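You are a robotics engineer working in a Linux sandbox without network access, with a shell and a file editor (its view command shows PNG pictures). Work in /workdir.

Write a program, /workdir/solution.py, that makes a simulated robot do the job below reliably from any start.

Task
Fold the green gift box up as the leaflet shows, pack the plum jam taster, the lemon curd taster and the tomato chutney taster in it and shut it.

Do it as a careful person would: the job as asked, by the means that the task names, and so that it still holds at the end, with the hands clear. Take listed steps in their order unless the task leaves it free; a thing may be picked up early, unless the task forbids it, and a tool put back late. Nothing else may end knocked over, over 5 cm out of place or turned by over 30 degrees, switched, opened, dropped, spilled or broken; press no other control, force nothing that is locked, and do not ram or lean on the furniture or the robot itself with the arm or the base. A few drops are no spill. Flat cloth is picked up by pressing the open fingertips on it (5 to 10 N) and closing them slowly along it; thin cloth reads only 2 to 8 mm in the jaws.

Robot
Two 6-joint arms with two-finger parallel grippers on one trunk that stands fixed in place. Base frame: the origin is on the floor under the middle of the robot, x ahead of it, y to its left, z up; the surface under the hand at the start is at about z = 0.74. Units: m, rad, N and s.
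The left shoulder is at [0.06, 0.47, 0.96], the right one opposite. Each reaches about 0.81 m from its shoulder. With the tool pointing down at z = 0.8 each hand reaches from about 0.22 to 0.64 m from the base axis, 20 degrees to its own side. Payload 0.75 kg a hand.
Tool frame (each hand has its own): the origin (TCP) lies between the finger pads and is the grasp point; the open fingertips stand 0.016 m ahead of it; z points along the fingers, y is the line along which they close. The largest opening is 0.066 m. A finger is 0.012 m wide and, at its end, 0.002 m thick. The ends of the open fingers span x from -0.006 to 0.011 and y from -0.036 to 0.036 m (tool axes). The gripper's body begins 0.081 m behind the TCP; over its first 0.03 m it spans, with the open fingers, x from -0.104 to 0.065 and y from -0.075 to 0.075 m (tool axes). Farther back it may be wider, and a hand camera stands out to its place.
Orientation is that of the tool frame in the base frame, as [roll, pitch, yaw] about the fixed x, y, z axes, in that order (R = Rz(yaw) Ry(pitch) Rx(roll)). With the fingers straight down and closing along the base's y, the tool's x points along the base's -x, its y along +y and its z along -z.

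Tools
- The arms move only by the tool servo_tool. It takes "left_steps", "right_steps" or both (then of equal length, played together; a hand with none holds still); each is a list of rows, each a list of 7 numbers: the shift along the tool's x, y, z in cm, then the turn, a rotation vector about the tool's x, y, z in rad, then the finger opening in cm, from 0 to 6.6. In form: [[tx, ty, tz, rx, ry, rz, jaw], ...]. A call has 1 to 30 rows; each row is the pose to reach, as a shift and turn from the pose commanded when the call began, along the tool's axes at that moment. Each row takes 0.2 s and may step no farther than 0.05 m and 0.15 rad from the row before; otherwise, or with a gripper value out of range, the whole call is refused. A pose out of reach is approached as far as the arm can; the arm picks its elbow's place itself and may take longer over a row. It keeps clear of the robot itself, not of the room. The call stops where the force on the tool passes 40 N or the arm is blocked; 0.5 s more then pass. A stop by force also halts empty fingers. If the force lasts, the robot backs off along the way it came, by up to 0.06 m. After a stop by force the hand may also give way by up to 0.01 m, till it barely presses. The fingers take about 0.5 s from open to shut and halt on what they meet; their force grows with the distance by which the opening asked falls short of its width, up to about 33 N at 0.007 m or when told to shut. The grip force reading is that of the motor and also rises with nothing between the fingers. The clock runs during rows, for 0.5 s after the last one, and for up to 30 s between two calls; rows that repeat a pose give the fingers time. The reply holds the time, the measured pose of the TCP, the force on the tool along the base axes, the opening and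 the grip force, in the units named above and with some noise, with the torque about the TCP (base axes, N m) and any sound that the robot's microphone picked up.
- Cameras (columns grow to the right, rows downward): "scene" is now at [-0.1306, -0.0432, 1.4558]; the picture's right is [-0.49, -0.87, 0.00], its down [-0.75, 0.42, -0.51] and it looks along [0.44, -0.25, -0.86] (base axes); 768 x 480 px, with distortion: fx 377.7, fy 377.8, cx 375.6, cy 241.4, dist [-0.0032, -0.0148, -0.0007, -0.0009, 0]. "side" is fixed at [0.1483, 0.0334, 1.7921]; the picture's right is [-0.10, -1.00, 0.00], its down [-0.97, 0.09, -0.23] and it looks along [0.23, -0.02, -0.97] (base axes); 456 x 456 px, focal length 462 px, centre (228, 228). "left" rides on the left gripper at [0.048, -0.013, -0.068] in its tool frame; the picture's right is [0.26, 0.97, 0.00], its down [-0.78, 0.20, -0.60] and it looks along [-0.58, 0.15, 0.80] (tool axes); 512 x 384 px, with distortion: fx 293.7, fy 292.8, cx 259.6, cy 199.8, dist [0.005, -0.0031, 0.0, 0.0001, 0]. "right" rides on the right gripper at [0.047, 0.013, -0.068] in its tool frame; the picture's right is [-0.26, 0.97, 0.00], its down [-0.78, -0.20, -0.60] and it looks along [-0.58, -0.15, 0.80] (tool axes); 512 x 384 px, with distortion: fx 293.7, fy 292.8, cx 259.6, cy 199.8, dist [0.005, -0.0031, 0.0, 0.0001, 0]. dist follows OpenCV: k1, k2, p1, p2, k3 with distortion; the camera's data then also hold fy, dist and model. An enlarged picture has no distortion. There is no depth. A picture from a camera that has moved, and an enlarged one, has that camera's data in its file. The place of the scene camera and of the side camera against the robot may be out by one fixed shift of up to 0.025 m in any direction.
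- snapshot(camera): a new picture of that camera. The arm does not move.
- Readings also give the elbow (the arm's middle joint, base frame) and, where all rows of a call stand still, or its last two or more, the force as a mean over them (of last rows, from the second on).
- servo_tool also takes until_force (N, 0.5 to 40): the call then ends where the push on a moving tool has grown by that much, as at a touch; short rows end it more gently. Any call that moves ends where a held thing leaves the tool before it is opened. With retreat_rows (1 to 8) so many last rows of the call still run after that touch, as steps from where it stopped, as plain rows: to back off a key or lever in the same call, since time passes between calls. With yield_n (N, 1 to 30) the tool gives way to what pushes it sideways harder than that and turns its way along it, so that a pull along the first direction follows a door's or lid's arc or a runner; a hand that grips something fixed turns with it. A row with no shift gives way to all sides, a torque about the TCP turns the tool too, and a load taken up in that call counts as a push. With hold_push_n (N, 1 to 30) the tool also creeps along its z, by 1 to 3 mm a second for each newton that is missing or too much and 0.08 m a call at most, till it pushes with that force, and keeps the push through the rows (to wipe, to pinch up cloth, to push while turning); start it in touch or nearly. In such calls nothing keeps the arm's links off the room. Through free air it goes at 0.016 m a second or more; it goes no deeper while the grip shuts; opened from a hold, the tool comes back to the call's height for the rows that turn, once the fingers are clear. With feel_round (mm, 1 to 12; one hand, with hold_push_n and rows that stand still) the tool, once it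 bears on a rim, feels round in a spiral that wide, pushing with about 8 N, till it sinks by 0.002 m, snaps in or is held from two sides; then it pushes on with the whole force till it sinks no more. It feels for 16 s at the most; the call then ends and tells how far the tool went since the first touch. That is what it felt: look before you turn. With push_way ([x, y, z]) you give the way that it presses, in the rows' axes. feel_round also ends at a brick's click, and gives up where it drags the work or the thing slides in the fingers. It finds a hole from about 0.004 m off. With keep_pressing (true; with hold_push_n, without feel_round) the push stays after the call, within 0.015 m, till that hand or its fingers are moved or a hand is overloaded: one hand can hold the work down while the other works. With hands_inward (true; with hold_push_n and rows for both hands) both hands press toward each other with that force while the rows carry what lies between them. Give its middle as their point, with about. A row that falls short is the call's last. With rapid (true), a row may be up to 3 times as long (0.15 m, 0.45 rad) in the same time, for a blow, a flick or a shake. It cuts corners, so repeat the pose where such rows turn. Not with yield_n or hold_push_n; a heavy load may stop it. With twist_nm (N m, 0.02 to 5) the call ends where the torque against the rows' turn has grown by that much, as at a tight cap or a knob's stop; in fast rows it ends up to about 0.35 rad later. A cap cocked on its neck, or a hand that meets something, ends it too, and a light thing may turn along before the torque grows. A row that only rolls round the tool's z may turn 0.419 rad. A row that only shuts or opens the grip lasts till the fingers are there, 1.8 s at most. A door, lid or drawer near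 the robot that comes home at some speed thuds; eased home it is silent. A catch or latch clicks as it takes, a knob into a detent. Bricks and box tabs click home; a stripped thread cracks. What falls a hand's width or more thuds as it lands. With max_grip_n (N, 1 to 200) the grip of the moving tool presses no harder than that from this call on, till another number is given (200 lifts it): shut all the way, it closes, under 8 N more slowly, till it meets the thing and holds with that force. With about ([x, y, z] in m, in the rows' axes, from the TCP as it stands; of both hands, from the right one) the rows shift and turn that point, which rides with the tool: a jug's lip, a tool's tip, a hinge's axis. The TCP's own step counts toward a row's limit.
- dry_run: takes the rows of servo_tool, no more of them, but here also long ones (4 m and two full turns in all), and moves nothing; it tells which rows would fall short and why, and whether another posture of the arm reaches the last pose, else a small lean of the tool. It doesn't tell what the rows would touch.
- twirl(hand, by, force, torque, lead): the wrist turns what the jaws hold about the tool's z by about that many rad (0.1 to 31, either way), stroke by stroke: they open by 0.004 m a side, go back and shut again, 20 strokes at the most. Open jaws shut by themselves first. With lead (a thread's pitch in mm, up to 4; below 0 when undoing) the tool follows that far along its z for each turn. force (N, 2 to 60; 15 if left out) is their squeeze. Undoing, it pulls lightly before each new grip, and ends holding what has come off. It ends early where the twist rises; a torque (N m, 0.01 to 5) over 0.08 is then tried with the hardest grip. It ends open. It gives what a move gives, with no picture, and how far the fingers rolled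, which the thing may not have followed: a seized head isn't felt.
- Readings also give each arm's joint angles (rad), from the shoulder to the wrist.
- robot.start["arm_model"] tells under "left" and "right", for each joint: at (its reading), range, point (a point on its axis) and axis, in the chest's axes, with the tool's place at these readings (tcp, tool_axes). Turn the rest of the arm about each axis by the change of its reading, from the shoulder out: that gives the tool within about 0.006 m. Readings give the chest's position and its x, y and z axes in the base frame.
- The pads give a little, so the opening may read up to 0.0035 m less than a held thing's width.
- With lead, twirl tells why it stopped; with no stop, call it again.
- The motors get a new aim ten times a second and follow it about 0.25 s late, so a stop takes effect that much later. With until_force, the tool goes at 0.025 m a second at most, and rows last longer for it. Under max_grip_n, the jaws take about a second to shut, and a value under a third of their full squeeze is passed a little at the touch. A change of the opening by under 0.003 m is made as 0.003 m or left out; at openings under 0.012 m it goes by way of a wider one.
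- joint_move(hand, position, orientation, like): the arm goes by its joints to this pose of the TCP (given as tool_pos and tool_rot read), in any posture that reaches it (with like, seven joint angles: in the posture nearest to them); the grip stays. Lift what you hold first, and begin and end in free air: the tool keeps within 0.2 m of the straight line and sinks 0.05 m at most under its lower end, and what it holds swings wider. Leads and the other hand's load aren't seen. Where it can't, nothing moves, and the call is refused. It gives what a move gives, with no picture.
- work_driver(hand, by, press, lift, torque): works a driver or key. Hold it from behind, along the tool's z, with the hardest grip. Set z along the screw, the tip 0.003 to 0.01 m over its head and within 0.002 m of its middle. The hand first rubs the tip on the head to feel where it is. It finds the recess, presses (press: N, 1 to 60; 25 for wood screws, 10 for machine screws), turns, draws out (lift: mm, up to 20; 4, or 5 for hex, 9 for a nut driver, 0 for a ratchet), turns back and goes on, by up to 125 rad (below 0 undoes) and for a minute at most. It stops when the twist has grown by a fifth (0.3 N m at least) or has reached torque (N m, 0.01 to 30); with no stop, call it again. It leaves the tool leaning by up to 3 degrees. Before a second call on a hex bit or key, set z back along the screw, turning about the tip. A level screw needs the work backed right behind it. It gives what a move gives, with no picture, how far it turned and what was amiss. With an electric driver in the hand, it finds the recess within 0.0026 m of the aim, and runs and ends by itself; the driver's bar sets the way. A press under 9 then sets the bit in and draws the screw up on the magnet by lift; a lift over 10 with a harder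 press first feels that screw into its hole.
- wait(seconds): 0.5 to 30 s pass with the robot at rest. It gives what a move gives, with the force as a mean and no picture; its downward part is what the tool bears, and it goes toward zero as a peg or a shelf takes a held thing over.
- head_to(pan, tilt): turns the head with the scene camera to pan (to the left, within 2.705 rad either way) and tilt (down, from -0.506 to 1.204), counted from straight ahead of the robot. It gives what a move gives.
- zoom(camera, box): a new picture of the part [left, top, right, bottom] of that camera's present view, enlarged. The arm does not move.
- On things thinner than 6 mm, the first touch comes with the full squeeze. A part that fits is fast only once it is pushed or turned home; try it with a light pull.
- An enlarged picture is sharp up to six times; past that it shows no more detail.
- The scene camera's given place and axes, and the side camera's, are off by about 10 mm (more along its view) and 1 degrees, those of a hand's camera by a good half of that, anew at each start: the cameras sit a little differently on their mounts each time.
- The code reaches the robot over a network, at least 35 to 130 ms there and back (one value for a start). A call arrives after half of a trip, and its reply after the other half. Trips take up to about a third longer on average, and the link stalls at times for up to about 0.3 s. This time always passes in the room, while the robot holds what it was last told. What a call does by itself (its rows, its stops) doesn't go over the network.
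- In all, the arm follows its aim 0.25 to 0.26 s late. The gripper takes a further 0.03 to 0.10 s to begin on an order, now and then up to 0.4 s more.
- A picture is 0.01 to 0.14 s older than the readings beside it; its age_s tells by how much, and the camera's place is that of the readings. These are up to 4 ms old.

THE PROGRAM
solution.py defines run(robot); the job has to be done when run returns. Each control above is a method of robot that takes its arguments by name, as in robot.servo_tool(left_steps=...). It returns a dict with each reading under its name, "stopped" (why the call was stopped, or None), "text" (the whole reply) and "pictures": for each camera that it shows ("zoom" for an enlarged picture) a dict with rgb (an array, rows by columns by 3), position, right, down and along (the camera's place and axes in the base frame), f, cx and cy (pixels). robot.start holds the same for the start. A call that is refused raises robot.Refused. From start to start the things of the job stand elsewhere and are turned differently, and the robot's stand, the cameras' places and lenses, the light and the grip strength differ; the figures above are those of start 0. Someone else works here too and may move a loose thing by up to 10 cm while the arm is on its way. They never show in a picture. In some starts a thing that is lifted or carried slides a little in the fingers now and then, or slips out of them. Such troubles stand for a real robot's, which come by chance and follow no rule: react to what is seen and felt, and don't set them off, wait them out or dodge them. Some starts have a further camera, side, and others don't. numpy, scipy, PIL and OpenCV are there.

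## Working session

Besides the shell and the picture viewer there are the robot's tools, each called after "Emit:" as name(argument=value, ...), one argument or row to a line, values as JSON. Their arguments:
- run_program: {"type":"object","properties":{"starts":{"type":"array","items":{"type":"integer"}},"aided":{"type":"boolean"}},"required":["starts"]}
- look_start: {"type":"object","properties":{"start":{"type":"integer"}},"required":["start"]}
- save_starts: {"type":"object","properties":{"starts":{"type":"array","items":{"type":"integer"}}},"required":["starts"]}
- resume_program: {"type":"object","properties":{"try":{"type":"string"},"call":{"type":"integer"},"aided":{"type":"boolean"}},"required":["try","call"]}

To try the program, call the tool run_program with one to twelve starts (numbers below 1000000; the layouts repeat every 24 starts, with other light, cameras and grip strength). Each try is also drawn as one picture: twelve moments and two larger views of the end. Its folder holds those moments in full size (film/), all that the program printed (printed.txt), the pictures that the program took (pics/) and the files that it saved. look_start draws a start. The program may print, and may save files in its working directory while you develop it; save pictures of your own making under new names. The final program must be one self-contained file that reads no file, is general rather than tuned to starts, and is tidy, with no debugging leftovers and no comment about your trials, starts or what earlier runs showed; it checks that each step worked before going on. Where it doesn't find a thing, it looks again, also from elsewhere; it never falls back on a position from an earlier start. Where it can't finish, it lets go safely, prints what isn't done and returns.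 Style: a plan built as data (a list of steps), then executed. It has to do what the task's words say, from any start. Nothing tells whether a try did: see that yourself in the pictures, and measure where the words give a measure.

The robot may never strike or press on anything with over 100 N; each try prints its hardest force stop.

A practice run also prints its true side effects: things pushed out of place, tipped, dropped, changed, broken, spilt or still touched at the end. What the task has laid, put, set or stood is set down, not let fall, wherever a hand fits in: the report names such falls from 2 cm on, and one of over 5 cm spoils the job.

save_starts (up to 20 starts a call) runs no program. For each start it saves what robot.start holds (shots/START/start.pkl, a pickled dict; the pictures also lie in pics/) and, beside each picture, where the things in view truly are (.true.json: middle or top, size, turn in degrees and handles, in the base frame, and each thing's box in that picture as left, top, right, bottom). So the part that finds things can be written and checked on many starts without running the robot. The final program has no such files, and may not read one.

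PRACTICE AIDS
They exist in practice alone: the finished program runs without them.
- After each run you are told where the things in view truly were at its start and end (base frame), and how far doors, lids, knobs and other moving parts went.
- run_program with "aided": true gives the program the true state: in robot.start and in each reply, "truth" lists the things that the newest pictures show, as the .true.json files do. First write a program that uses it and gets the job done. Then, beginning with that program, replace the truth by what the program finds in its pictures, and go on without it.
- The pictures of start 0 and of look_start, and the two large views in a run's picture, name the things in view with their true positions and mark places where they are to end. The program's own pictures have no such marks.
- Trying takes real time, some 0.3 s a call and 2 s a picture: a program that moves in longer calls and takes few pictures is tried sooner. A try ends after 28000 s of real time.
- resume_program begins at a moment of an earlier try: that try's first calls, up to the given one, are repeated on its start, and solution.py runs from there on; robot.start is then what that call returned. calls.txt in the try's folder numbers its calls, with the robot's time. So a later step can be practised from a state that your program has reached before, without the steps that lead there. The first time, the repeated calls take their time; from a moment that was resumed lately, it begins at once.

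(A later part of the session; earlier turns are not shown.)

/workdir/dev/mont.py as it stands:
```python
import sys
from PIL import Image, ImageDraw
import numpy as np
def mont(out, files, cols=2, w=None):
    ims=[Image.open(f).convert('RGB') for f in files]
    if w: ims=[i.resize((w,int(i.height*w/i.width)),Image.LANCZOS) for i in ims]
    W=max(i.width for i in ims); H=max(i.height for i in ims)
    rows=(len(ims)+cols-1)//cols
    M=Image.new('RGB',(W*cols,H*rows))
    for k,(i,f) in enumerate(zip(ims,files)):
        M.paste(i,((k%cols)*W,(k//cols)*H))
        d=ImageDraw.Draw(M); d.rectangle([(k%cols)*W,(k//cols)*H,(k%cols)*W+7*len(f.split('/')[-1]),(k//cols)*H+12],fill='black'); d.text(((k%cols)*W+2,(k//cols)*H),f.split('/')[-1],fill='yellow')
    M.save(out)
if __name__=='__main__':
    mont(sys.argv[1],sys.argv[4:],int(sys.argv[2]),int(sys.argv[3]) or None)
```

```bash
mkdir -p /workdir/src; cd /workdir/src; cat > p1_base.py <<'EOF'
import itertools

import cv2
import numpy as np
from scipy.ndimage import map_coordinates
from scipy.optimize import least_squares
from scipy.spatial.transform import Rotation

inv = np.linalg.inv
norm = np.linalg.norm
HANDS = ("left", "right")
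TABLE = 740.0


class Failed(Exception):
    """A step could not be done."""


# ---------------------------------------------------------------- geometry (mm)

def sind(a):
    return np.sin(np.radians(a))


def cosd(a):
    return np.cos(np.radians(a))


def unit(v):
    v = np.asarray(v, float)
    return v / norm(v)


def spin(vector):
    """Rotation matrix of a rotation vector."""
    return cv2.Rodrigues(np.asarray(vector, float))[0]


def rotvec(R):
    return Rotation.from_matrix(R).as_rotvec()


def pose(R=np.eye(3), p=(0, 0, 0)):
    T = np.eye(4)
    T[:3, :3], T[:3, 3] = R, p
    return T


def twist(x):
    return pose(spin(x[3:]), x[:3])


def flat_pose(x, y, yaw):
    """Pose on the table; yaw in degrees."""
    return pose(spin([0, 0, np.radians(yaw)]), (x, y, TABLE))


def yaw_of(T):
    return np.degrees(np.arctan2(T[1, 0], T[0, 0]))


def hinged(point, axis, degrees):
    """The motion that turns about a line."""
    R = spin(np.asarray(axis, float) * np.radians(degrees))
    return pose(R, point - R @ point)


def carry(T, points):
    return np.asarray(points, float) @ T[:3, :3].T + T[:3, 3]


def blend(A, B, t):
    return pose(A[:3, :3] @ spin(t * rotvec(A[:3, :3].T @ B[:3, :3])), (1 - t) * A[:3, 3] + t * B[:3, 3])


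def apart(A, B):
    return norm(A[:3, 3] - B[:3, 3]), norm(rotvec(A[:3, :3].T @ B[:3, :3]))


def solve_robust(residual, start, prior, scale, rounds=3):
    """Gauss-Newton with Cauchy weights; prior is the spread of each unknown about zero."""
    x = np.array(start, float)
    for _ in range(rounds):
        r = residual(x)
        J = np.array([(residual(x + e * prior * 1e-3) - r) / 1e-3 for e in np.eye(len(x))]).T
        w = 1 / (1 + (r / scale) ** 2) / scale ** 2
        H = J.T @ (J * w[:, None]) + np.eye(len(x))
        x -= prior * np.linalg.solve(H, J.T @ (w * r) + x / prior)
    return x, prior * np.sqrt(np.diag(inv(H)))


# ---------------------------------------------------------------- the arms

TIP = np.array([3.3, 0.0, 16.0])
JOINTS = [0, 1, 3, 4, 5, 6]
STIFFNESS = np.array([330.0, 330.0, 300.0, 100.0, 100.0, 50.0])


class Arm:
    """Kinematics of one arm, with its calibration and a model of its soft, sticky joints."""

    def __init__(self, name, start):
        model = start["arm_model"][name]
        chest = np.array(start["chest position"])
        self.name = name
        self.zero = np.array(model["at"])[JOINTS]
        self.limits = np.array(model["range"])[JOINTS]
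        self.points = 1000 * (np.array(model["point"])[JOINTS] + chest)
        self.axes = np.array([unit(a) for a in np.array(model["axis"])[JOINTS]])
        self.home = pose(spin(rotvec(np.array(model["tool_axes"]).T)), 1000 * (model["tcp"] + chest))
        self.offset = np.zeros(6)
        self.droop = np.zeros(6)
        self.mount = np.eye(4)
        self.learnt = np.zeros((2, 6))
        self.read(start)
        self.jaw = self.width
        self.resume()

    def chain(self, q):
        T, axes, points = np.eye(4), [], []
        for axis, point, angle in zip(self.axes, self.points, q - self.zero):
            axes.append(T[:3, :3] @ axis)
            points.append(T[:3, :3] @ point + T[:3, 3])
            R = spin(axis * angle)
            T = T @ pose(R, point - R @ point)
        return T @ self.home, np.array(axes), np.array(points)

    def weight(self, q):
        """Torque of the arm's own weight on each joint (N m)."""
        T, axes, p = self.chain(q)
        centres = np.array([p[0], 0.3 * p[1] + 0.7 * p[2], (p[2] + p[3]) / 2, (p[3] + p[4]) / 2,
                            (p[4] + p[5]) / 2, carry(T, (-14, 0, -100))])
        force = 9.81e-3 * np.array([0, 0.79, 0.32, 0.41, 0.115, 0.7])
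        lever = np.cumsum((centres * force[:, None])[::-1], 0)[::-1] - p * np.cumsum(force[::-1])[::-1, None]
        return lever[:, 0] * axes[:, 1] - lever[:, 1] * axes[:, 0]

    def inverse(self, T, q):
        """Joint angles near q that give the nominal pose T, or None."""
        q = np.array(q, float)
        for _ in range(60):
            F, axes, points = self.chain(q)
            error = np.r_[(T[:3, 3] - F[:3, 3]) / 300, rotvec(T[:3, :3] @ F[:3, :3].T)]
            if np.abs(error).max() < 2e-5:
                return q
            J = np.vstack([np.cross(axes, F[:3, 3] - points).T / 300, axes.T])
            step = np.linalg.solve(J.T @ J + 1e-5 * np.eye(6), J.T @ error)
            q += step * min(1, 0.3 / np.abs(step).max())
        return None

    def bend(self, q):
        return self.offset + self.droop * self.weight(q)

    def true_pose(self, q):
        return self.chain(q + self.bend(q))[0]

    def reach(self, T, near):
        """Joint readings at which the tool truly is at T, or None."""
        q = self.inverse(T, near + self.offset)
        if q is None:
            return None
        q = q - self.bend(q - self.offset)
        inside = np.all(q > self.limits[:, 0] + 0.04) and np.all(q < self.limits[:, 1] - 0.04)
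        return q if inside else None

    def read(self, reply):
        key = self.name + "_"
        self.read_pose = pose(Rotation.from_euler("xyz", reply[key + "tool_rot"]).as_matrix(),
                              1000 * np.array(reply[key + "tool_pos"]))
        self.q = np.array(reply[key + "joint angles"])[JOINTS]
        F, axes, points = self.chain(self.q)
        J = np.vstack([np.cross(axes, F[:3, 3] - points).T / 0.3, axes.T / 1e-3, np.eye(6) / 5e-4])
        error = np.r_[(self.read_pose[:3, 3] - F[:3, 3]) / 0.3,
                      rotvec(self.read_pose[:3, :3] @ F[:3, :3].T) / 1e-3, np.zeros(6)]
        self.q = self.q + np.linalg.lstsq(J, error, rcond=None)[0]
        self.pose = self.true_pose(self.q)
        self.width = 1000 * reply[key + "width"]
        self.force = np.array(reply.get(key + "mean force", reply[key + "force"]))

    def resume(self, commanded=None):
        """Take the present place as the one that is wanted."""
        self.commanded = self.read_pose if commanded is None else commanded
        self.want, self.goal = self.q.copy(), self.pose
        self.slip, self.push = np.zeros(6), np.zeros(3)
        self.aim = self.inverse(self.commanded, self.q)

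    def lead(self, q, slip, push):
        """How far the joints' aims must lie beyond q to get there and to press with push (N)."""
        T, axes, points = self.chain(q)
        pressing = np.cross(axes, carry(T, TIP) - points) @ push / 1000
        weight = self.weight(q)
        sag = -np.array([0, 2.7, 3.1, 8, 8, 0]) * 1e-3 * weight
        load = np.abs(weight - pressing)
        friction = 1e-3 * (np.array([4.5, 1.0, 1.0, 3.0, 2.0, 4.5]) + np.array([1.5, 1.6, 2.3, 3, 3, 0]) * load)
        learnt = self.learnt[0] * (1 - slip) / 2 + self.learnt[1] * (1 + slip) / 2
        return sag + friction * slip + learnt + pressing / STIFFNESS

    def learn(self, before):
        """Refine the friction model from a move through free air."""
        moved = (np.abs(self.slip) > 0.95) & ((self.q - before) * self.slip > -1e-3)
        for j in np.flatnonzero(moved):
            side = int(self.slip[j] > 0)
            self.learnt[side, j] = np.clip(self.learnt[side, j] + 0.7 * (self.want[j] - self.q[j]), -0.012, 0.012)
EOF
cat > p2_vision.py <<'EOF'


# ---------------------------------------------------------------- pictures

class View:
    """A picture with its camera; given is the camera's pose as the robot tells it."""

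    def __init__(self, picture):
        self.rgb = picture["rgb"]
        axes = np.c_[picture["right"], picture["down"], picture["along"]]
        self.given = pose(spin(rotvec(axes)), 1000 * np.array(picture["position"]))
        self.pose = self.given
        self.focal = np.array([picture["f"], picture.get("fy", picture["f"])])
        self.centre = np.array([picture["cx"], picture["cy"]])
        self.dist = picture.get("dist")
        smooth = cv2.GaussianBlur(self.rgb.astype(np.float32), (0, 0), 0.8)
        self.smooth = smooth
        self.green = (smooth[..., 1] - smooth[..., 0]) / (smooth.sum(-1) + 40)
        self.bright = smooth.max(-1)

    def pixels(self, points):
        """Where points, given in the camera's axes, show."""
        xy = points[..., :2] / np.maximum(points[..., 2:], 1.0)
        if self.dist is not None:
            k1, k2, p1, p2, _ = self.dist
            x, y = xy[..., 0], xy[..., 1]
            r2 = np.minimum(x * x + y * y, 2)
            gain = 1 + k1 * r2 + k2 * r2 * r2
            xy = np.stack([x * gain + 2 * p1 * x * y + p2 * (r2 + 2 * x * x),
                           y * gain + p1 * (r2 + 2 * y * y) + 2 * p2 * x * y], -1)
        return self.centre + self.focal * xy

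    def project(self, points):
        return self.pixels(carry(inv(self.pose), points))

    def on_level(self, pixels, z):
        """The points at height z that show at these pixels."""
        xy = (np.asarray(pixels, float) - self.centre) / self.focal
        for _ in range(3):
            xy = xy + (pixels - self.pixels(np.insert(xy, 2, 1, -1))) / self.focal
        rays = np.insert(xy, 2, 1, -1) @ self.pose[:3, :3].T
        return self.pose[:3, 3] + rays * (z - self.pose[2, 3]) / rays[..., 2:]

    def normals(self, points, along, outward):
        """Pixels of edge points (camera axes) and the edges' outward normals in the picture."""
        at = self.pixels(points)
        tangent = self.pixels(points + 0.1 * along) - at
        normal = np.c_[tangent[:, 1], -tangent[:, 0]] / (norm(tangent, axis=1)[:, None] + 1e-9)
        side = np.sum(normal * (self.pixels(points + 0.1 * outward) - at), 1)
        return at, normal * np.where(side < 0, -1, 1)[:, None]


def find_edges(channel, at, normal, reach, rate):
    """Search along each normal for the step that rate() likes best; gives its pixel and its score."""
    steps = np.arange(-reach - 3, reach + 3.1, 0.5)
    line = at[:, None] + steps[None, :, None] * normal[:, None]
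    profile = map_coordinates(channel, [line[..., 1], line[..., 0]], order=1, cval=np.nan)
    inside, outside = profile[:, :-12], profile[:, 12:]
    score = np.nan_to_num(rate(inside, outside, profile[:, 8:-4] - profile[:, 4:-8]))
    score = score * np.exp(-0.5 * (steps[6:-6] / reach) ** 2)
    rows, best = np.arange(len(at)), score.argmax(1)
    window = profile[rows[:, None], best[:, None] + np.arange(13)]
    share = (window - window[:, -1:]) / (window[:, :1] - window[:, -1:] + 1e-9)
    shift = np.nan_to_num(steps[best] - 0.25 + 0.5 * np.clip(share, 0, 1).sum(1))
    return at + shift[:, None] * normal, score[rows, best]


def card_to_wood(inside, outside, step):
    return -step / 0.02 * ((inside > 0.03) & (outside < -0.045))


def finger_to_light(inside, outside, step):
    return step / (inside + outside + 10) / 0.08 * ((inside < 60) & (outside > 1.5 * inside + 15))


def finger_edges(width):
    """Points on the fingertips' outline as a hand's camera sees it, with directions along and outward."""
    points, along, outward = [], [], []
    for side in (1, -1):
        outer = np.array([8.15, side * (width / 2 + 2.15), 16])
        inner = np.array([8.15, side * width / 2, 16])
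        back = np.array([-1.6, side * width / 2, 16])
        for a, b, out, n in ((outer, outer + 34 * np.array([0.21, side * 0.42, -1]), (1, 0, 0.3), 14),
                             (inner, back, (0, -side, 0.3), 8),
                             (back, back + 34 * np.array([-0.35, side * 0.09, -1]), (-1, -side, 0), 14)):
            for t in np.linspace(0.12, 0.88, n):
                points.append(a + t * (b - a))
                along.append(unit(b - a))
                outward.append(out)
    return np.array(points), np.array(along), np.array(outward, float)


def fit_mount(views):
    """The true pose of a hand's camera in its tool frame, from the outline of its own fingers."""
    nominal = inv(inv(views[0].read_pose) @ views[0].given)
    models = [finger_edges(view.width) for view in views]
    prior, x = np.array([3.5, 3.5, 7, 0.007, 0.007, 0.007]), np.zeros(6)
    for reach in (45, 30, 20, 10, 6, 4, 3):
        M, seen = twist(x) @ nominal, []
        for view, (points, along, outward) in zip(views, models):
            at, normal = view.normals(carry(M, points), along @ M[:3, :3].T, outward @ M[:3, :3].T)
            found, score = find_edges(view.bright, at, normal, reach, finger_to_light)
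            seen.append((view, points[score > 1], found[score > 1], normal[score > 1]))

        def residual(x):
            M = twist(x) @ nominal
            return np.concatenate([np.sum((v.pixels(carry(M, p)) - f) * n, 1) for v, p, f, n in seen])

        x, _ = solve_robust(residual, x, prior, max(0.7, reach / 4), 2)
    if np.sum(np.abs(residual(x)) < 0.7) < 30 * len(views):
        raise Failed("the fingers do not show clearly in the hand's camera")
    return inv(twist(x) @ nominal)
EOF
cat > p3_box.py <<'EOF'


# ---------------------------------------------------------------- the box

CARD = 3.0
LEFT, RIGHT = 1, -1


class Panel:
    """A piece of the blank, in the flat blank's frame: u toward the lid, v to the left, z up."""

    def __init__(self, parent, point, axis, outline):
        self.parent, self.axis = parent, np.array(axis, float)
        self.point = np.array([*point, CARD / 2])
        outline = np.array(outline, float)
        after = np.roll(outline, -1, 0)
        area = np.sum(outline[:, 0] * after[:, 1] - outline[:, 1] * after[:, 0])
        self.outline = outline if area > 0 else outline[::-1]


def both_sides(half):
    return half + [(u, -v) for u, v in half[::-1]]


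def make_panels():
    panels = {
        "floor": Panel(None, (0, 0), (0, 0, 0), both_sides([(-56.5, 93.2), (56.5, 93.2)])),
        "front": Panel("floor", (-56.5, 0), (0, 1, 0), both_sides(
            [(-110.7, 2.5), (-113.5, 7.2), (-120.5, 10), (-120.5, 90), (-56.5, 90)])),
        "back": Panel("floor", (56.5, 0), (0, -1, 0), both_sides([(56.5, 90), (121.6, 90)])),
        "lid": Panel("back", (121.6, 0), (0, -1, 0), both_sides([(121.6, 82.2), (230.7, 82.2)])),
        "flap": Panel("lid", (230.7, 0), (0, -1, 0), both_sides(
            [(230.7, 77), (267.7, 77), (276, 75.3), (283.3, 70.6), (288, 63.4), (289.7, 55)])),
    }
    for side, name in ((LEFT, "left "), (RIGHT, "right ")):
        def add(key, parent, v, outline):
            panels[name + key] = Panel(parent, (0, side * v), (side, 0, 0), [(a, side * b) for a, b in outline])

        add("front ear", "front", 90, [(-118.5, 90), (-116.5, 117), (-102, 141.5), (-63.5, 141.5), (-60, 138), (-60, 90)])
        add("back ear", "back", 90, [(119.5, 90), (117.5, 117), (103, 141.5), (63.5, 141.5), (60, 138), (60, 90)])
        add("outer", "floor", 93.2, [(-57.5, 93.2), (-57.5, 158.3), (57.5, 158.3), (57.5, 93.2)])
        add("top", name + "outer", 158.3, [(-53.5, 158.3), (-53.5, 165.1), (53.5, 165.1), (53.5, 158.3)])
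        add("inner", name + "top", 165.1, [(-53.5, 165.1), (-51.3, 226.7), (51.3, 226.7), (53.5, 165.1)])
        add("wing", "lid", 82.2, [(124, 82.2), (125, 90), (129, 100), (136, 110), (146, 120), (159, 130),
                                  (170, 137.5), (204.5, 137.5), (224.5, 82.2)])
    return panels


PANELS = make_panels()


def within(outline, points):
    """Which points lie in a polygon."""
    a, b = outline, np.roll(outline, -1, 0)
    u, v = points[:, :1], points[:, 1:2]
    crossed = ((a[:, 1] > v) != (b[:, 1] > v)) & (
        u < a[:, 0] + (v - a[:, 1]) * (b[:, 0] - a[:, 0]) / (b[:, 1] - a[:, 1] + 1e-12))
    return crossed.sum(1) % 2 == 1


def rim_points(panel, step=4.0):
    """Points round a panel with the rim's direction and outward normal."""
    points, along = [], []
    for a, b in zip(panel.outline, np.roll(panel.outline, -1, 0)):
        count = int(round(norm(b - a) / step))
        for t in (np.arange(count) + 0.5) / max(count, 1):
            points.append([*(a + t * (b - a)), CARD])
            along.append([*unit(b - a), 0])
    along = np.array(along)
    return np.array(points), along, np.cross(along, (0, 0, 1))


def blank_rim():
    """The part of the flat blank's rim that has bare table beside it."""
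    points, along, outward = (np.vstack(part) for part in zip(*map(rim_points, PANELS.values())))
    covered = np.any([within(panel.outline, points + d * outward) for panel in PANELS.values() for d in (1, 4, 8)], 0)
    tabs = (np.abs(points[:, 1]) > 226) & (np.abs(np.abs(points[:, 0]) - 29) < 14)
    keep = ~covered & ~tabs
    return points[keep], along[keep], outward[keep]


BLANK_RIM = blank_rim()


def fit_blank(view, T, reaches=(40, 30, 20, 12, 8, 5, 3, 3)):
    """Refine T, the flat blank's pose in the camera's axes; also gives the rim points that were found."""
    points, along, outward = BLANK_RIM
    depth = norm(T[:3, 3])
    x, prior = np.zeros(6), np.array([15, 15, 15, 0.04, 0.04, 0.04])
    for reach in reaches:
        M = twist(x) @ T
        in_camera = carry(M, points)
        at, normal = view.normals(in_camera, along @ M[:3, :3].T, outward @ M[:3, :3].T)
        found, score = find_edges(view.green, at, normal, reach, card_to_wood)
        good = (score > 1) & (in_camera[:, 2] > 0.1 * depth)
        seen = points[good], found[good], normal[good]

        def residual(x):
            return np.sum((view.pixels(carry(twist(x) @ T, seen[0])) - seen[1]) * seen[2], 1)

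        x, _ = solve_robust(residual, x, prior, max(0.7, reach / 3))
    close = np.abs(residual(x)) < 1.2
    return twist(x) @ T, tuple(part[close] for part in seen)


def calibrate(arms, views, guess):
    """Fit the arms' joint errors and the blank's place to the hands' pictures of the flat blank."""
    spread = np.r_[[0.015] * 6, 1e-6, 0.0007, 0.002, 0.006, 0.006, 0.01]
    prior = np.r_[8, 8, 1.0, 0.02, np.tile(spread, len(arms))]
    for arm in arms:
        for view in views[arm.name]:
            view.load = arm.weight(view.q)

    def unpack(x):
        return guess @ twist([x[0], x[1], x[2], 0, 0, x[3]]), x[4:].reshape(-1, 2, 6)

    def residual(x):
        blank, errors = unpack(x)
        parts = []
        for arm, (offset, droop) in zip(arms, errors):
            for view in views[arm.name]:
                camera = arm.chain(view.q + offset + droop * view.load)[0] @ arm.mount
                points, found, normal = view.rim
                parts.append(np.sum((view.pixels(carry(inv(camera) @ blank, points)) - found) * normal, 1) / 6)
        return np.concatenate(parts)

    x = np.zeros(len(prior))
    for scale in (3, 1, 0.5):
        x, _ = solve_robust(residual, x, prior, scale)
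    blank, errors = unpack(x)
    for arm, (offset, droop) in zip(arms, errors):
        arm.offset, arm.droop = offset, droop
    return blank, 6 * np.median(np.abs(residual(x)))
EOF
cat > p4_rig.py <<'EOF'


# ---------------------------------------------------------------- moving and looking

def hand_pose(tip, pointing, closing, finger=0.0):
    """Tool pose with the fingertips' middle at tip; with finger, the point that far along closing is at tip."""
    z = unit(pointing)
    y = unit(closing - z * np.dot(closing, z))
    R = np.c_[np.cross(y, z), y, z]
    return pose(R, tip - R @ (TIP + (0, finger, 0)))


def tip_of(T, finger=0.0):
    return carry(T, TIP + (0, finger, 0))


class Rig:
    """The robot with calibrated arms; poses are true poses in the base frame."""

    def __init__(self, robot):
        self.robot = robot
        self.arms = {name: Arm(name, robot.start) for name in HANDS}
        self.scene = View(robot.start["pictures"]["scene"])
        self.scene_error = np.eye(4)
        self.reply = robot.start

    def note(self, reply):
        self.reply = reply
        for arm in self.arms.values():
            arm.read(reply)
        return reply

    def look(self, hand):
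        arm = self.arms[hand]
        view = View(self.robot.snapshot(camera=hand)["pictures"][hand])
        view.q, view.width, view.read_pose = arm.q, arm.width, arm.read_pose
        view.pose = arm.pose @ arm.mount
        return view

    def look_around(self):
        self.scene = View(self.robot.snapshot(camera="scene")["pictures"]["scene"])
        self.scene.pose = self.scene.given @ self.scene_error
        return self.scene

    def look_at(self, points):
        """An enlarged picture of the scene camera that holds these points."""
        height, width = self.scene.rgb.shape[:2]
        pixels = self.scene.project(points)
        low, high = pixels.min(0), pixels.max(0)
        half = max((high - low)[0] / width, (high - low)[1] / height, 1 / 6) * np.array([width, height]) / 2
        half = np.minimum(half, (width / 2, height / 2))
        middle = np.clip((low + high) / 2, half, (width, height) - half)
        box = [float(c) for c in (*(middle - half), *(middle + half))]
        view = View(self.robot.zoom(camera="scene", box=box)["pictures"]["zoom"])
        view.pose = view.given @ self.scene_error
        return view

    def turn_head(self, point):
        offset = np.asarray(point) - (-120, 0, 1460)
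        self.note(self.robot.head_to(pan=float(np.arctan2(offset[1], offset[0])),
                                     tilt=float(min(1.2, np.arctan2(-offset[2], norm(offset[:2]))))))
        return self.look_around()

    def swing(self, hand, q):
        """Go to these joint angles by the joints."""
        arm = self.arms[hand]
        T = arm.chain(q)[0]
        self.note(self.robot.joint_move(
            hand=hand, position=list(T[:3, 3] / 1000), like=list(np.insert(q, 2, 0.0)),
            orientation=list(Rotation.from_matrix(T[:3, :3]).as_euler("xyz"))))
        arm.resume(None if self.reply["stopped"] else T)

    def plan_rows(self, paths, pace):
        """Cut the hands' paths into rows of (pose, joint angles, opening, push)."""
        rows = {hand: [] for hand in paths}
        state = {hand: (self.arms[hand].goal, self.arms[hand].want, self.arms[hand].jaw, self.arms[hand].push)
                 for hand in paths}
        for index in range(max(map(len, paths.values()))):
            targets = {hand: path[min(index, len(path) - 1)] for hand, path in paths.items()}
            gaps = [apart(state[hand][0], targets[hand].pose) for hand in paths]
            count = int(np.ceil(max(max(d / pace, a / min(0.11, pace / 100), 0.01) for d, a in gaps) - 1e-6))
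            for hand, target in targets.items():
                T0, q, jaw0, push0 = state[hand]
                jaw1 = jaw0 if target.jaw is None else target.jaw
                for t in np.arange(1, count + 1) / count:
                    T = blend(T0, target.pose, t)
                    before, q = q, self.arms[hand].reach(T, q)
                    if q is None or np.abs(q - before).max() > 0.45:
                        raise Failed(f"the {hand} hand can't get to {np.round(tip_of(T))}")
                    state[hand] = T, q, jaw0 + t * (jaw1 - jaw0), push0 + t * (target.push - push0)
                    rows[hand].append(state[hand])
        return rows

    def move(self, paths, pace=30.0, free=False, **options):
        """Play the hands' paths (lists of Aim) together; pace is in mm a row."""
        rows = self.plan_rows(paths, pace)
        for first in range(0, len(next(iter(rows.values()))), 30):
            steps, before = {}, {}
            for hand in paths:
                arm = self.arms[hand]
                before[hand], origin, steps[hand + "_steps"] = arm.q, inv(arm.commanded), []
                for arm.goal, q, arm.jaw, arm.push in rows[hand][first:first + 30]:
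                    arm.slip = np.clip(arm.slip + (q - arm.want) / 0.001, -1, 1)
                    arm.want, arm.aim = q, q + arm.lead(q, arm.slip, arm.push)
                    arm.commanded = arm.chain(arm.aim)[0]
                    step = origin @ arm.commanded
                    steps[hand + "_steps"].append([*(step[:3, 3] / 10), *rotvec(step[:3, :3]), arm.jaw / 10])
            self.note(self.robot.servo_tool(**steps, **options))
            if self.reply["stopped"]:
                for hand in paths:
                    self.arms[hand].resume()
                raise Failed(f"a move was stopped: {self.reply['stopped']}")
            for hand in paths if free else ():
                self.arms[hand].learn(before[hand])

    def miss(self, hand):
        arm = self.arms[hand]
        return tip_of(arm.pose) - tip_of(arm.goal)

    def settle(self, hands, tolerance=1.0, tries=3):
        """Correct free hands till they are where they were sent."""
        for _ in range(tries):
            off = [hand for hand in hands if norm(self.miss(hand)) > tolerance]
            if not off:
                return
            for hand in off:
                arm = self.arms[hand]
                error = arm.want - arm.q
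                arm.slip = np.where(np.abs(error) > 0.001, np.sign(error), 0.8 * arm.slip)
            self.move({hand: [Aim(self.arms[hand].goal)] for hand in off}, free=True)


class Aim:
    """A pose to reach, with the opening (mm) and the force to press with (N, base axes)."""

    def __init__(self, pose, jaw=None, push=(0, 0, 0)):
        self.pose, self.jaw, self.push = pose, jaw, np.array(push, float)
EOF
cat > ../dev/dbg.py <<'EOF'


import pickle
np.set_printoptions(linewidth=200, suppress=True, precision=1)
def short(n): return ''.join(w[0] for w in n.split()[3:])
def truth_box(reply):
    b=[t for t in reply['truth'] if t['name']=='green gift box'][0]
    return flat_pose(b['centre'][0]*1000,b['centre'][1]*1000,b['yaw']+90),b
def truth_angles(reply,keys=None):
    o={short(t['name']):round(t['now']) for t in reply.get('truth',[]) if 'now' in t}
    return ' '.join(f'{k}={v}' for k,v in sorted(o.items()) if (keys is None and v!=0) or (keys and k in keys))
def toward(tilt,az): return np.array([sind(tilt)*cosd(az),sind(tilt)*sind(az),-cosd(tilt)])
PARK={'left':np.array([-0.1,-0.35,1.9,0,1.55,-0.1]),'right':np.array([-0.1,-0.35,1.9,0,1.55,-0.1])}
class Exp:
    def __init__(s,robot,cal=True):
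        s.rig=Rig(robot); s.robot=robot; s.B=truth_box(robot.start)[0]; s.log=[]
    def calibrate(s):
        rig=s.rig
        rig.turn_head(carry(s.B,(30,0,0)))
        views={h:[] for h in HANDS}
        for h in HANDS: rig.swing(h,PARK[h])
        for h,sg in(('left',1),('right',-1)):
            arm=rig.arms[h]
            for tip,tilt,az,roll,jaw in [((-90,60,150),0,0,0,66),((-60,90,110),30,-90,40,66),((-60,110,110),40,-90,-30,66),((20,110,130),20,-120,80,66),((-90,40,120),15,-90,-30,40)]:
                T=s.B@hand_pose(np.array(tip)*(1,sg,1),toward(tilt,az*sg),np.array([0,1.,0]))@pose(spin([0,0,np.radians(roll*sg)]))
                rig.move({h:[Aim(T,jaw)]},pace=38,free=True)
                views[h].append(rig.look(h))
            rig.swing(h,PARK[h])
            arm.mount=fit_mount(views[h])
            for v in views[h]:
                _,v.rim=fit_blank(v,inv(v.read_pose@arm.mount)@s.B)
        B,res=calibrate(list(rig.arms.values()),views,s.B)
        print('cal',res,[len(v.rim[0]) for h in HANDS for v in views[h]],(inv(s.B)@B)[:3,3],yaw_of(B)-yaw_of(s.B))
        s.B=B
        for a in rig.arms.values(): a.read(rig.reply); a.goal=a.true_pose(a.want)
        v=rig.look_at(carry(B,BLANK_RIM[0])); T,_=fit_blank(v,inv(v.pose)@B); rig.scene_error=inv(v.given)@B@inv(T)
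        rig.scene.pose=rig.scene.given@rig.scene_error
        pickle.dump(dict(B=B,se=rig.scene_error,arms={h:(a.offset,a.droop,a.mount,a.learnt) for h,a in rig.arms.items()}),open('cal.pkl','wb'))
    def aim(s,tip,z,y,jaw=None,finger=0,push=(0,0,0)):
        return Aim(s.B@hand_pose(np.array(tip,float),z,np.array(y,float),finger),jaw,s.B[:3,:3]@np.array(push,float))
    def go(s,left=None,right=None,settle=False,**kw):
        P={h:(v if isinstance(v,list) else [v]) for h,v in(('left',left),('right',right)) if v is not None}
        s.rig.move(P,free=settle,**kw)
        if settle: s.rig.settle(list(P))
    def show(s,tag,hands='l',finger=0,keys=None):
        out=tag
        for h in HANDS:
            a=s.rig.arms[h]
            if h[0] in hands:
                out+=f" {h[0]} goal{np.round(tip_of(inv(s.B)@a.goal,finger)).astype(int)} at{tip_of(inv(s.B)@a.pose,finger)} F{np.round(s.B[:3,:3].T@a.force).astype(int)}"
                s.log.append(dict(tag=tag,h=h,q=a.q,aim=a.aim,want=a.want,slip=a.slip,push=a.push,F=a.force,M=s.rig.reply[h+'_ft_torque']))
        T,b=truth_box(s.rig.reply)
        print(out,'| box',np.round(carry(inv(s.B),np.array(b['centre'])*1000)).astype(int),round(yaw_of(T)-yaw_of(s.B)),b['tilt'],truth_angles(s.rig.reply,keys))
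    def look(s,at=(0,0,30),w=130):
        return s.rig.look_at(carry(s.B,np.array(at)+np.array([[0,w,0],[0,-w,0]])))
EOF
cat > ../dev/build.sh <<'EOF'
#!/bin/bash
cd /workdir; cat src/p[1-8]*.py dev/dbg.py dev/$1 > solution.py; python3 -c "import solution"
EOF
chmod +x ../dev/build.sh
cat > ../dev/e4.py <<'EOF'
def run(robot):
    d=Exp(robot); d.calibrate()
    try: exp(d)
    finally: pickle.dump(dict(log=d.log,start={k:v for k,v in robot.start.items() if k!='pictures'}),open('log.pkl','wb'))
def exp(d):
    zr=toward(25,90)
    R=lambda z,f=0: d.aim((15,-45,z),zr,(1,0,0),50,push=(0,0,-f))
    d.go(right=[R(120),R(12)],settle=True); d.show('above','r')
    for z,f in((6,0),(3,0),(3,4),(3,8),(3,12),(3,16)): d.go(right=R(z,f)); d.show(f'pin{f}','r')
    zl=toward(40,-90)
    L=lambda v,z,f=0,u=-85: d.aim((u,v,z),zl,(0,1,0),66,33,push=(0,-f,0))
    sh=lambda t: d.show(t,'l',33)
    d.go(left=[L(150,100),L(150,10)],settle=True); sh('above')
    for z in(4,2,1,0): d.go(left=L(150,z)); sh('down')
    d.look((-60,100,20),100)
    for v,f in((145,0),(142,0),(141,3),(141,6)): d.go(left=L(v,1,f),pace=3); sh('in')
    for a in(5,10,15,20,30,45,60):
        d.go(left=L(90+51*cosd(a),1+51*sind(a),5),pace=3); sh(f'arc{a}')
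        if a in(15,45): d.look((-60,100,20),100)
EOF
../dev/build.sh e4.py
```

```text
(no output)
```

Emit:
run_program(
  starts=[0],
  aided=true,
)

```text
start 0: the program ran to its end; ended at 79 s after 59 calls; force stops 0; side effects: gift is still touched; picture: runs/009_start0/film.png
truly, at the start (base frame, m): green gift box middle [0.322, 0.047, 0.741], turned -105.0 degrees; plum jam taster middle [0.404, -0.336, 0.764], turned 13.0 degrees; green gift box inside top [0.326, 0.046, 0.743], turned -105.0 degrees; lemon curd taster middle [0.39, -0.274, 0.764], turned 13.0 degrees; tomato chutney taster middle [0.376, -0.213, 0.764], turned 13.0 degrees; green gift box back wall middle [0.408, 0.024, 0.741], turned to -0.0 degrees (shut 90.0, open 0.0); green gift box right back ear middle [0.377, -0.087, 0.741], turned to 0.0 degrees (shut 90.0, open 0.0); green gift box right outer wall middle [0.29, -0.075, 0.741], turned to -0.0 degrees (shut 90.0, open 0.0); taster tray middle [0.39, -0.274, 0.746], turned 13.0 degrees; green gift box right wall top middle [0.281, -0.11, 0.741], turned to 0.0 degrees (shut 90.0, open 0.0); green gift box front wall middle [0.236, 0.069, 0.741], turned to 0.0 degrees (shut 90.0, open 0.0); green gift box lid middle [0.493, 0.002, 0.741], turned to -0.0 degrees (shut 90.0, open 0.0); green gift box right front ear middle [0.208, -0.042, 0.741], turned to -0.0 degrees (shut 90.0, open 0.0); green gift box right lid wing middle [0.466, -0.1, 0.741], turned to 0.0 degrees (shut 90.0, open 0.0); green gift box right inner wall middle [0.272, -0.144, 0.741], turned to 0.0 degrees (shut 90.0, open 0.0); green gift box left back ear middle [0.436, 0.136, 0.741], turned to 0.0 degrees (shut 90.0, open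 0.0)
truly, at the end (base frame, m): green gift box middle [0.322, 0.048, 0.741], turned -105.0 degrees; plum jam taster middle [0.404, -0.336, 0.764], turned 13.0 degrees; green gift box inside top [0.326, 0.047, 0.743], turned -105.0 degrees; lemon curd taster middle [0.39, -0.274, 0.764], turned 13.0 degrees; tomato chutney taster middle [0.376, -0.213, 0.764], turned 13.0 degrees; green gift box right outer wall middle [0.29, -0.074, 0.741], turned to 0.0 degrees (shut 90.0, open 0.0); green gift box left front ear middle [0.266, 0.182, 0.742], turned to -0.0 degrees (shut 90.0, open 0.0); green gift box back wall middle [0.408, 0.026, 0.741], turned to 0.0 degrees (shut 90.0, open 0.0); green gift box right back ear middle [0.377, -0.085, 0.742], turned to 0.0 degrees (shut 90.0, open 0.0); green gift box right wall top middle [0.281, -0.108, 0.742], turned to -0.0 degrees (shut 90.0, open 0.0); green gift box front wall middle [0.236, 0.071, 0.742], turned to 0.0 degrees (shut 90.0, open 0.0); green gift box left outer wall middle [0.354, 0.17, 0.741], turned to -0.0 degrees (shut 90.0, open 0.0); green gift box right front ear middle [0.208, -0.041, 0.742], turned to 0.0 degrees (shut 90.0, open 0.0); green gift box left wall top middle [0.363, 0.205, 0.741], turned to -0.0 degrees (shut 90.0, open 0.0); green gift box right inner wall middle [0.272, -0.142, 0.742], turned to -0.0 degrees (shut 90.0, open 0.0); green gift box left inner wall middle [0.372, 0.239, 0.741], turned to 0.0 degrees (shut 90.0, open 0.0)
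truly, parts that move: green gift box back wall turns from 90 (shut) to 0 (open) degrees: -0 at the start, -0 to -0 on the way, 0 at the end; green gift box right back ear turns from 90 (shut) to 0 (open) degrees: 0 at the start, 0 to 0 on the way, 0 at the end; green gift box right outer wall turns from 90 (shut) to 0 (open) degrees: -0 at the start, -0 to -0 on the way, 0 at the end; green gift box right wall top turns from 90 (shut) to 0 (open) degrees: 0 at the start, 0 to 0 on the way, -0 at the end; green gift box front wall turns from 90 (shut) to 0 (open) degrees: 0 at the start, 0 to 0 on the way, 0 at the end; green gift box lid turns from 90 (shut) to 0 (open) degrees: -0 at the start, -0 to -0 on the way, 0 at the end; green gift box right front ear turns from 90 (shut) to 0 (open) degrees: -0 at the start, -0 to -0 on the way, 0 at the end; green gift box right lid wing turns from 90 (shut) to 0 (open) degrees: 0 at the start, 0 to 0 on the way, 0 at the end
cal 0.28201085695067657 [208, 186, 179, 181, 135, 217, 212, 197, 191, 126] [-0.6  0.3  0.5] 0.11921989962286972
above r goal[ 15 -45  12] at[ 13.8 -45.9  11.1] F[ 0  0 -2] | box [1 0 0] 0 0 
pin0 r goal[ 15 -45   6] at[ 14.6 -43.    8.5] F[ 0 -2  1] | box [1 0 0] 0 0 
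pin0 r goal[ 15 -45   3] at[ 14.4 -43.8   4.7] F[-1 -4  3] | box [1 0 0] 0 0 
pin4 r goal[ 15 -45   3] at[ 13.7 -42.5   5.2] F[ 1 -2  3] | box [0 1 0] 0 0 
pin8 r goal[ 15 -45   3] at[ 13.4 -42.3   4.6] F[ 0 -2  6] | box [0 1 0] 0 0 
pin12 r goal[ 15 -45   3] at[ 13.8 -42.6   4.7] F[ 1 -1  7] | box [0 1 0] 0 0 
pin16 r goal[ 15 -45   3] at[ 13.8 -42.6   4.6] F[ 0 -1 12] | box [0 1 0] 0 0 
above l goal[-85 150  10] at[-86.1 148.5   9.9] F[-2  1  2] | box [0 1 0] 0 0 
down l goal[-85 150   4] at[-87.4 148.6   2.4] F[-2  1  1] | box [0 1 0] 0 0 
down l goal[-85 150   2] at[-86.2 148.6   0.2] F[-5  3  8] | box [0 1 0] 0 0 
down l goal[-85 150   1] at[-86.3 148.5   0.3] F[-4  3  6] | box [0 1 0] 0 0 
down l goal[-85 150   0] at[-86.3 148.6   0.2] F[-6  6 12] | box [0 1 0] 0 0 
in l goal[-85 145   1] at[-85.7 147.7   1.2] F[-5  6  5] | box [0 1 0] 0 0 
in l goal[-85 142   1] at[-84.7 143.4   1.2] F[-4  4  5] | box [0 1 0] 0 0 
in l goal[-85 141   1] at[-84.9 143.4   1.2] F[-6  8 11] | box [0 1 0] 0 0 
in l goal[-85 141   1] at[-84.9 143.3   0.9] F[-5  8 10] | box [0 1 0] 0 0 
arc5 l goal[-85 141   5] at[-87.2 137.6   7.4] F[ 2 -1 -2] | box [0 1 0] 0 0 
arc10 l goal[-85 140  10] at[-87.3 136.1  11. ] F[ 2  0 -3] | box [0 1 0] 0 0 
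arc15 l goal[-85 139  14] at[-88.  135.3  14.7] F[ 3  0 -3] | box [0 1 0] 0 0 
arc20 l goal[-85 138  18] at[-90.4 134.8  18.3] F[ 0  0 -2] | box [0 1 0] 0 0 
arc30 l goal[-85 134  26] at[-86.  129.4  28. ] F[ 0  1 -3] | box [0 1 0] 0 0 
arc45 l goal[-85 126  37] at[-86.2 122.   38.4] F[ 0  1 -2] | box [0 1 0] 0 0 
arc60 l goal[-85 115  45] at[-84.7 112.1  46.4] F[-1  1 -2] | box [0 1 0] 0 0
```

```bash
cd /workdir/dev; cat >> dbg.py <<'EOF'
class Counted:
    def __init__(s,robot,n=0): s.__dict__.update(robot=robot,n=n)
    def __getattr__(s,k):
        v=getattr(s.robot,k)
        if k in('start','Refused'): return v
        def f(**kw):
            s.n+=1
            return v(**kw)
        return f
import sys, io
class _P(pickle.Pickler):
    def persistent_id(s,o):
        if isinstance(o,Counted): return ('robot',)
        if isinstance(o,type) and globals().get(o.__name__) is o: return ('cls',o.__name__)
        return None
def save(obj,robot,tag=''):
    with open(f'ck{robot.n}.pkl','wb') as f: _P(f).dump(obj)
    print('CK',robot.n,tag)
def load(run,n,robot):
    c=Counted(robot,n)
    class U(pickle.Unpickler):
        def persistent_load(s,p): return c if p[0]=='robot' else globals()[p[1]]
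    return U(open(f'/workdir/runs/{run}/ck{n}.pkl','rb')).load(),c
EOF
cat > e5.py <<'EOF'
def run(robot):
    robot=Counted(robot)
    d=Exp(robot); d.calibrate(); save(d,robot,'cal')
    zr=toward(25,90)
    R=lambda z,f=0: d.aim((15,-45,z),zr,(1,0,0),50,push=(0,0,-f))
    d.go(right=[R(120),R(12)],settle=True)
    d.go(right=[R(5),R(4,22)],pace=3); d.show('pin','r'); save(d,robot,'pin')
    for tilt,F in((40,3),(60,3),(60,8)):
        zl=toward(tilt,-90)
        L=lambda v,z,f=0,u=-85: d.aim((u,v,z),zl,(0,1,0),66,33,push=(0,-f,0))
        sh=lambda t: d.show(t,'l',33,['lfe','fw'])
        d.go(left=[L(150,50),L(150,10)],settle=True)
        d.go(left=L(149,2),settle=True); sh(f'above {tilt}')
        d.go(left=[L(146,1),L(143,1),L(143,1,F)],pace=1); sh('in')
        d.look((-85,135,5),40)
        for z in(2,3,4,6,8,11):
            d.go(left=L(143-z*z/100,z,F),pace=0.5); sh(f'up')
            if z in(4,): d.look((-85,135,5),40)
        d.go(left=L(150,20))
EOF
./build.sh e5.py
```

```text
(no output)
```

Emit:
run_program(
  starts=[0],
  aided=true,
)

```text
start 0: the program ran to its end; ended at 108 s after 78 calls; force stops 0; side effects: gift is still touched; picture: runs/010_start0/film.png
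truly, at the start (base frame, m): green gift box middle [0.322, 0.047, 0.741], turned -105.0 degrees; plum jam taster middle [0.404, -0.336, 0.764], turned 13.0 degrees; green gift box inside top [0.326, 0.046, 0.743], turned -105.0 degrees; lemon curd taster middle [0.39, -0.274, 0.764], turned 13.0 degrees; tomato chutney taster middle [0.376, -0.213, 0.764], turned 13.0 degrees; green gift box back wall middle [0.408, 0.024, 0.741], turned to -0.0 degrees (shut 90.0, open 0.0); green gift box right back ear middle [0.377, -0.087, 0.741], turned to 0.0 degrees (shut 90.0, open 0.0); green gift box right outer wall middle [0.29, -0.075, 0.741], turned to -0.0 degrees (shut 90.0, open 0.0); taster tray middle [0.39, -0.274, 0.746], turned 13.0 degrees; green gift box right wall top middle [0.281, -0.11, 0.741], turned to 0.0 degrees (shut 90.0, open 0.0); green gift box front wall middle [0.236, 0.069, 0.741], turned to 0.0 degrees (shut 90.0, open 0.0); green gift box lid middle [0.493, 0.002, 0.741], turned to -0.0 degrees (shut 90.0, open 0.0); green gift box right front ear middle [0.208, -0.042, 0.741], turned to -0.0 degrees (shut 90.0, open 0.0); green gift box right lid wing middle [0.466, -0.1, 0.741], turned to 0.0 degrees (shut 90.0, open 0.0); green gift box right inner wall middle [0.272, -0.144, 0.741], turned to 0.0 degrees (shut 90.0, open 0.0); green gift box left back ear middle [0.436, 0.136, 0.741], turned to 0.0 degrees (shut 90.0, open 0.0)
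truly, at the end (base frame, m): green gift box middle [0.322, 0.047, 0.741], turned -105.0 degrees; plum jam taster middle [0.404, -0.336, 0.764], turned 13.0 degrees; green gift box inside top [0.326, 0.046, 0.743], turned -105.0 degrees; lemon curd taster middle [0.39, -0.274, 0.764], turned 13.0 degrees; tomato chutney taster middle [0.376, -0.213, 0.764], turned 13.0 degrees; green gift box left front ear middle [0.266, 0.18, 0.742], turned to 0.0 degrees (shut 90.0, open 0.0); green gift box right outer wall middle [0.29, -0.075, 0.742], turned to 0.0 degrees (shut 90.0, open 0.0); green gift box back wall middle [0.408, 0.024, 0.741], turned to 0.0 degrees (shut 90.0, open 0.0); green gift box right back ear middle [0.378, -0.087, 0.742], turned to 0.0 degrees (shut 90.0, open 0.0); green gift box left wall top middle [0.363, 0.203, 0.742], turned to -0.0 degrees (shut 90.0, open 0.0); green gift box left outer wall middle [0.354, 0.169, 0.742], turned to 0.0 degrees (shut 90.0, open 0.0); green gift box right wall top middle [0.281, -0.11, 0.742], turned to -0.0 degrees (shut 90.0, open 0.0); green gift box left inner wall middle [0.371, 0.238, 0.742], turned to -0.0 degrees (shut 90.0, open 0.0); green gift box front wall middle [0.236, 0.069, 0.742], turned to 0.0 degrees (shut 90.0, open 0.0); green gift box right front ear middle [0.208, -0.042, 0.742], turned to 0.0 degrees (shut 90.0, open 0.0); green gift box right inner wall middle [0.272, -0.144, 0.742], turned to -0.0 degrees (shut 90.0, open 0.0)
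truly, parts that move: green gift box back wall turns from 90 (shut) to 0 (open) degrees: -0 at the start, -0 to -0 on the way, 0 at the end; green gift box right back ear turns from 90 (shut) to 0 (open) degrees: 0 at the start, 0 to 0 on the way, 0 at the end; green gift box right outer wall turns from 90 (shut) to 0 (open) degrees: -0 at the start, -0 to -0 on the way, 0 at the end; green gift box right wall top turns from 90 (shut) to 0 (open) degrees: 0 at the start, 0 to 0 on the way, -0 at the end; green gift box front wall turns from 90 (shut) to 0 (open) degrees: 0 at the start, 0 to 0 on the way, 0 at the end; green gift box lid turns from 90 (shut) to 0 (open) degrees: -0 at the start, -0 to -0 on the way, 0 at the end; green gift box right front ear turns from 90 (shut) to 0 (open) degrees: -0 at the start, -0 to -0 on the way, 0 at the end; green gift box right lid wing turns from 90 (shut) to 0 (open) degrees: 0 at the start, 0 to 0 on the way, 0 at the end
cal 0.3183667116482067 [208, 186, 179, 181, 141, 217, 214, 198, 191, 129] [-1.6  1.3  0.5] 0.08117240868648423
CK 27 cal
pin r goal[ 15 -45   4] at[ 12.6 -44.9   4.3] F[ 0  1 16] | box [ 2 -1  1] 0 0 
CK 32 pin
above 40 l goal[-85 149   2] at[-84.3 149.9   2.5] F[-1  0  3] | box [ 2 -1  1] 0 0 fw=0 lfe=0
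in l goal[-85 143   1] at[-85.7 145.8   1.4] F[-5  9 12] | box [ 2 -1  1] 0 0 fw=0 lfe=0
up l goal[-85 143   2] at[-87.2 140.8   1.9] F[ 0  0 -2] | box [ 2 -1  1] 0 0 fw=0 lfe=0
up l goal[-85 143   3] at[-87.  140.8   1.9] F[ 2  1 -2] | box [ 2 -1  1] 0 0 fw=0 lfe=0
up l goal[-85 143   4] at[-86.3 139.2   4.6] F[ 1  0 -3] | box [ 2 -1  1] 0 0 fw=0 lfe=0
up l goal[-85 143   6] at[-86.7 137.9   6.3] F[ 2 -1 -2] | box [ 2 -1  1] 0 0 fw=0 lfe=0
up l goal[-85 142   8] at[-88.6 138.6   6.8] F[ 3  0 -3] | box [ 2 -1  1] 0 0 fw=0 lfe=0
up l goal[-85 142  11] at[-90.2 139.7   9.8] F[ 0  0 -3] | box [ 2 -1  1] 0 0 fw=0 lfe=0
above 60 l goal[-85 149   2] at[-86.  149.2   2.1] F[-2  2  4] | box [ 2 -1  1] 0 0 fw=0 lfe=0
in l goal[-85 143   1] at[-84.  147.8   1.7] F[-5 10 12] | box [ 2 -1  1] 0 0 fw=0 lfe=0
up l goal[-85 143   2] at[-85.9 141.3   2.1] F[ 1  1 -3] | box [ 2 -1  1] 0 0 fw=0 lfe=0
up l goal[-85 143   3] at[-86.9 141.5   2.7] F[ 1 -1 -3] | box [ 2 -1  1] 0 0 fw=0 lfe=0
up l goal[-85 143   4] at[-87.1 141.5   4.2] F[ 1  0 -3] | box [ 2 -1  1] 0 0 fw=0 lfe=0
up l goal[-85 143   6] at[-87.  140.5   5.4] F[ 3  0 -4] | box [ 2 -1  1] 0 0 fw=0 lfe=0
up l goal[-85 142   8] at[-87.2 140.2   6.6] F[ 2 -1 -3] | box [ 2 -1  1] 0 0 fw=0 lfe=0
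up l goal[-85 142  11] at[-88.1 139.8   9.7] F[ 2  0 -2] | box [ 2 -1  1] 0 0 fw=0 lfe=0
above 60 l goal[-85 149   2] at[-85.6 149.7   1.6] F[-4  5  9] | box [ 2 -1  1] 0 0 fw=0 lfe=0
in l goal[-85 143   1] at[-82.8 147.2   1.7] F[-4 10  9] | box [ 2 -1  1] 0 0 fw=0 lfe=0
up l goal[-85 143   2] at[-85.8 140.2   2.1] F[ 2  2 -3] | box [ 2 -1  1] 0 0 fw=0 lfe=0
up l goal[-85 143   3] at[-86.1 139.9   3.5] F[ 3  1 -3] | box [ 2 -1  1] 0 0 fw=0 lfe=0
up l goal[-85 143   4] at[-86.2 139.9   3.5] F[ 2  1 -3] | box [ 2 -1  1] 0 0 fw=0 lfe=0
up l goal[-85 143   6] at[-86.9 139.3   6.2] F[ 2 -1 -3] | box [ 2 -1  1] 0 0 fw=0 lfe=0
up l goal[-85 142   8] at[-88.6 138.8   7.9] F[ 2  1 -3] | box [ 2 -1  1] 0 0 fw=0 lfe=0
up l goal[-85 142  11] at[-88.7 137.9  10.2] F[ 3  0 -4] | box [ 2 -1  1] 0 0 fw=0 lfe=0
```

```bash
cd /workdir; python3 dev/mont.py pics/a.png 3 512 $(ls runs/010_start0/pics/*zoom.png | tail -6)
```

```text
(no output)
```

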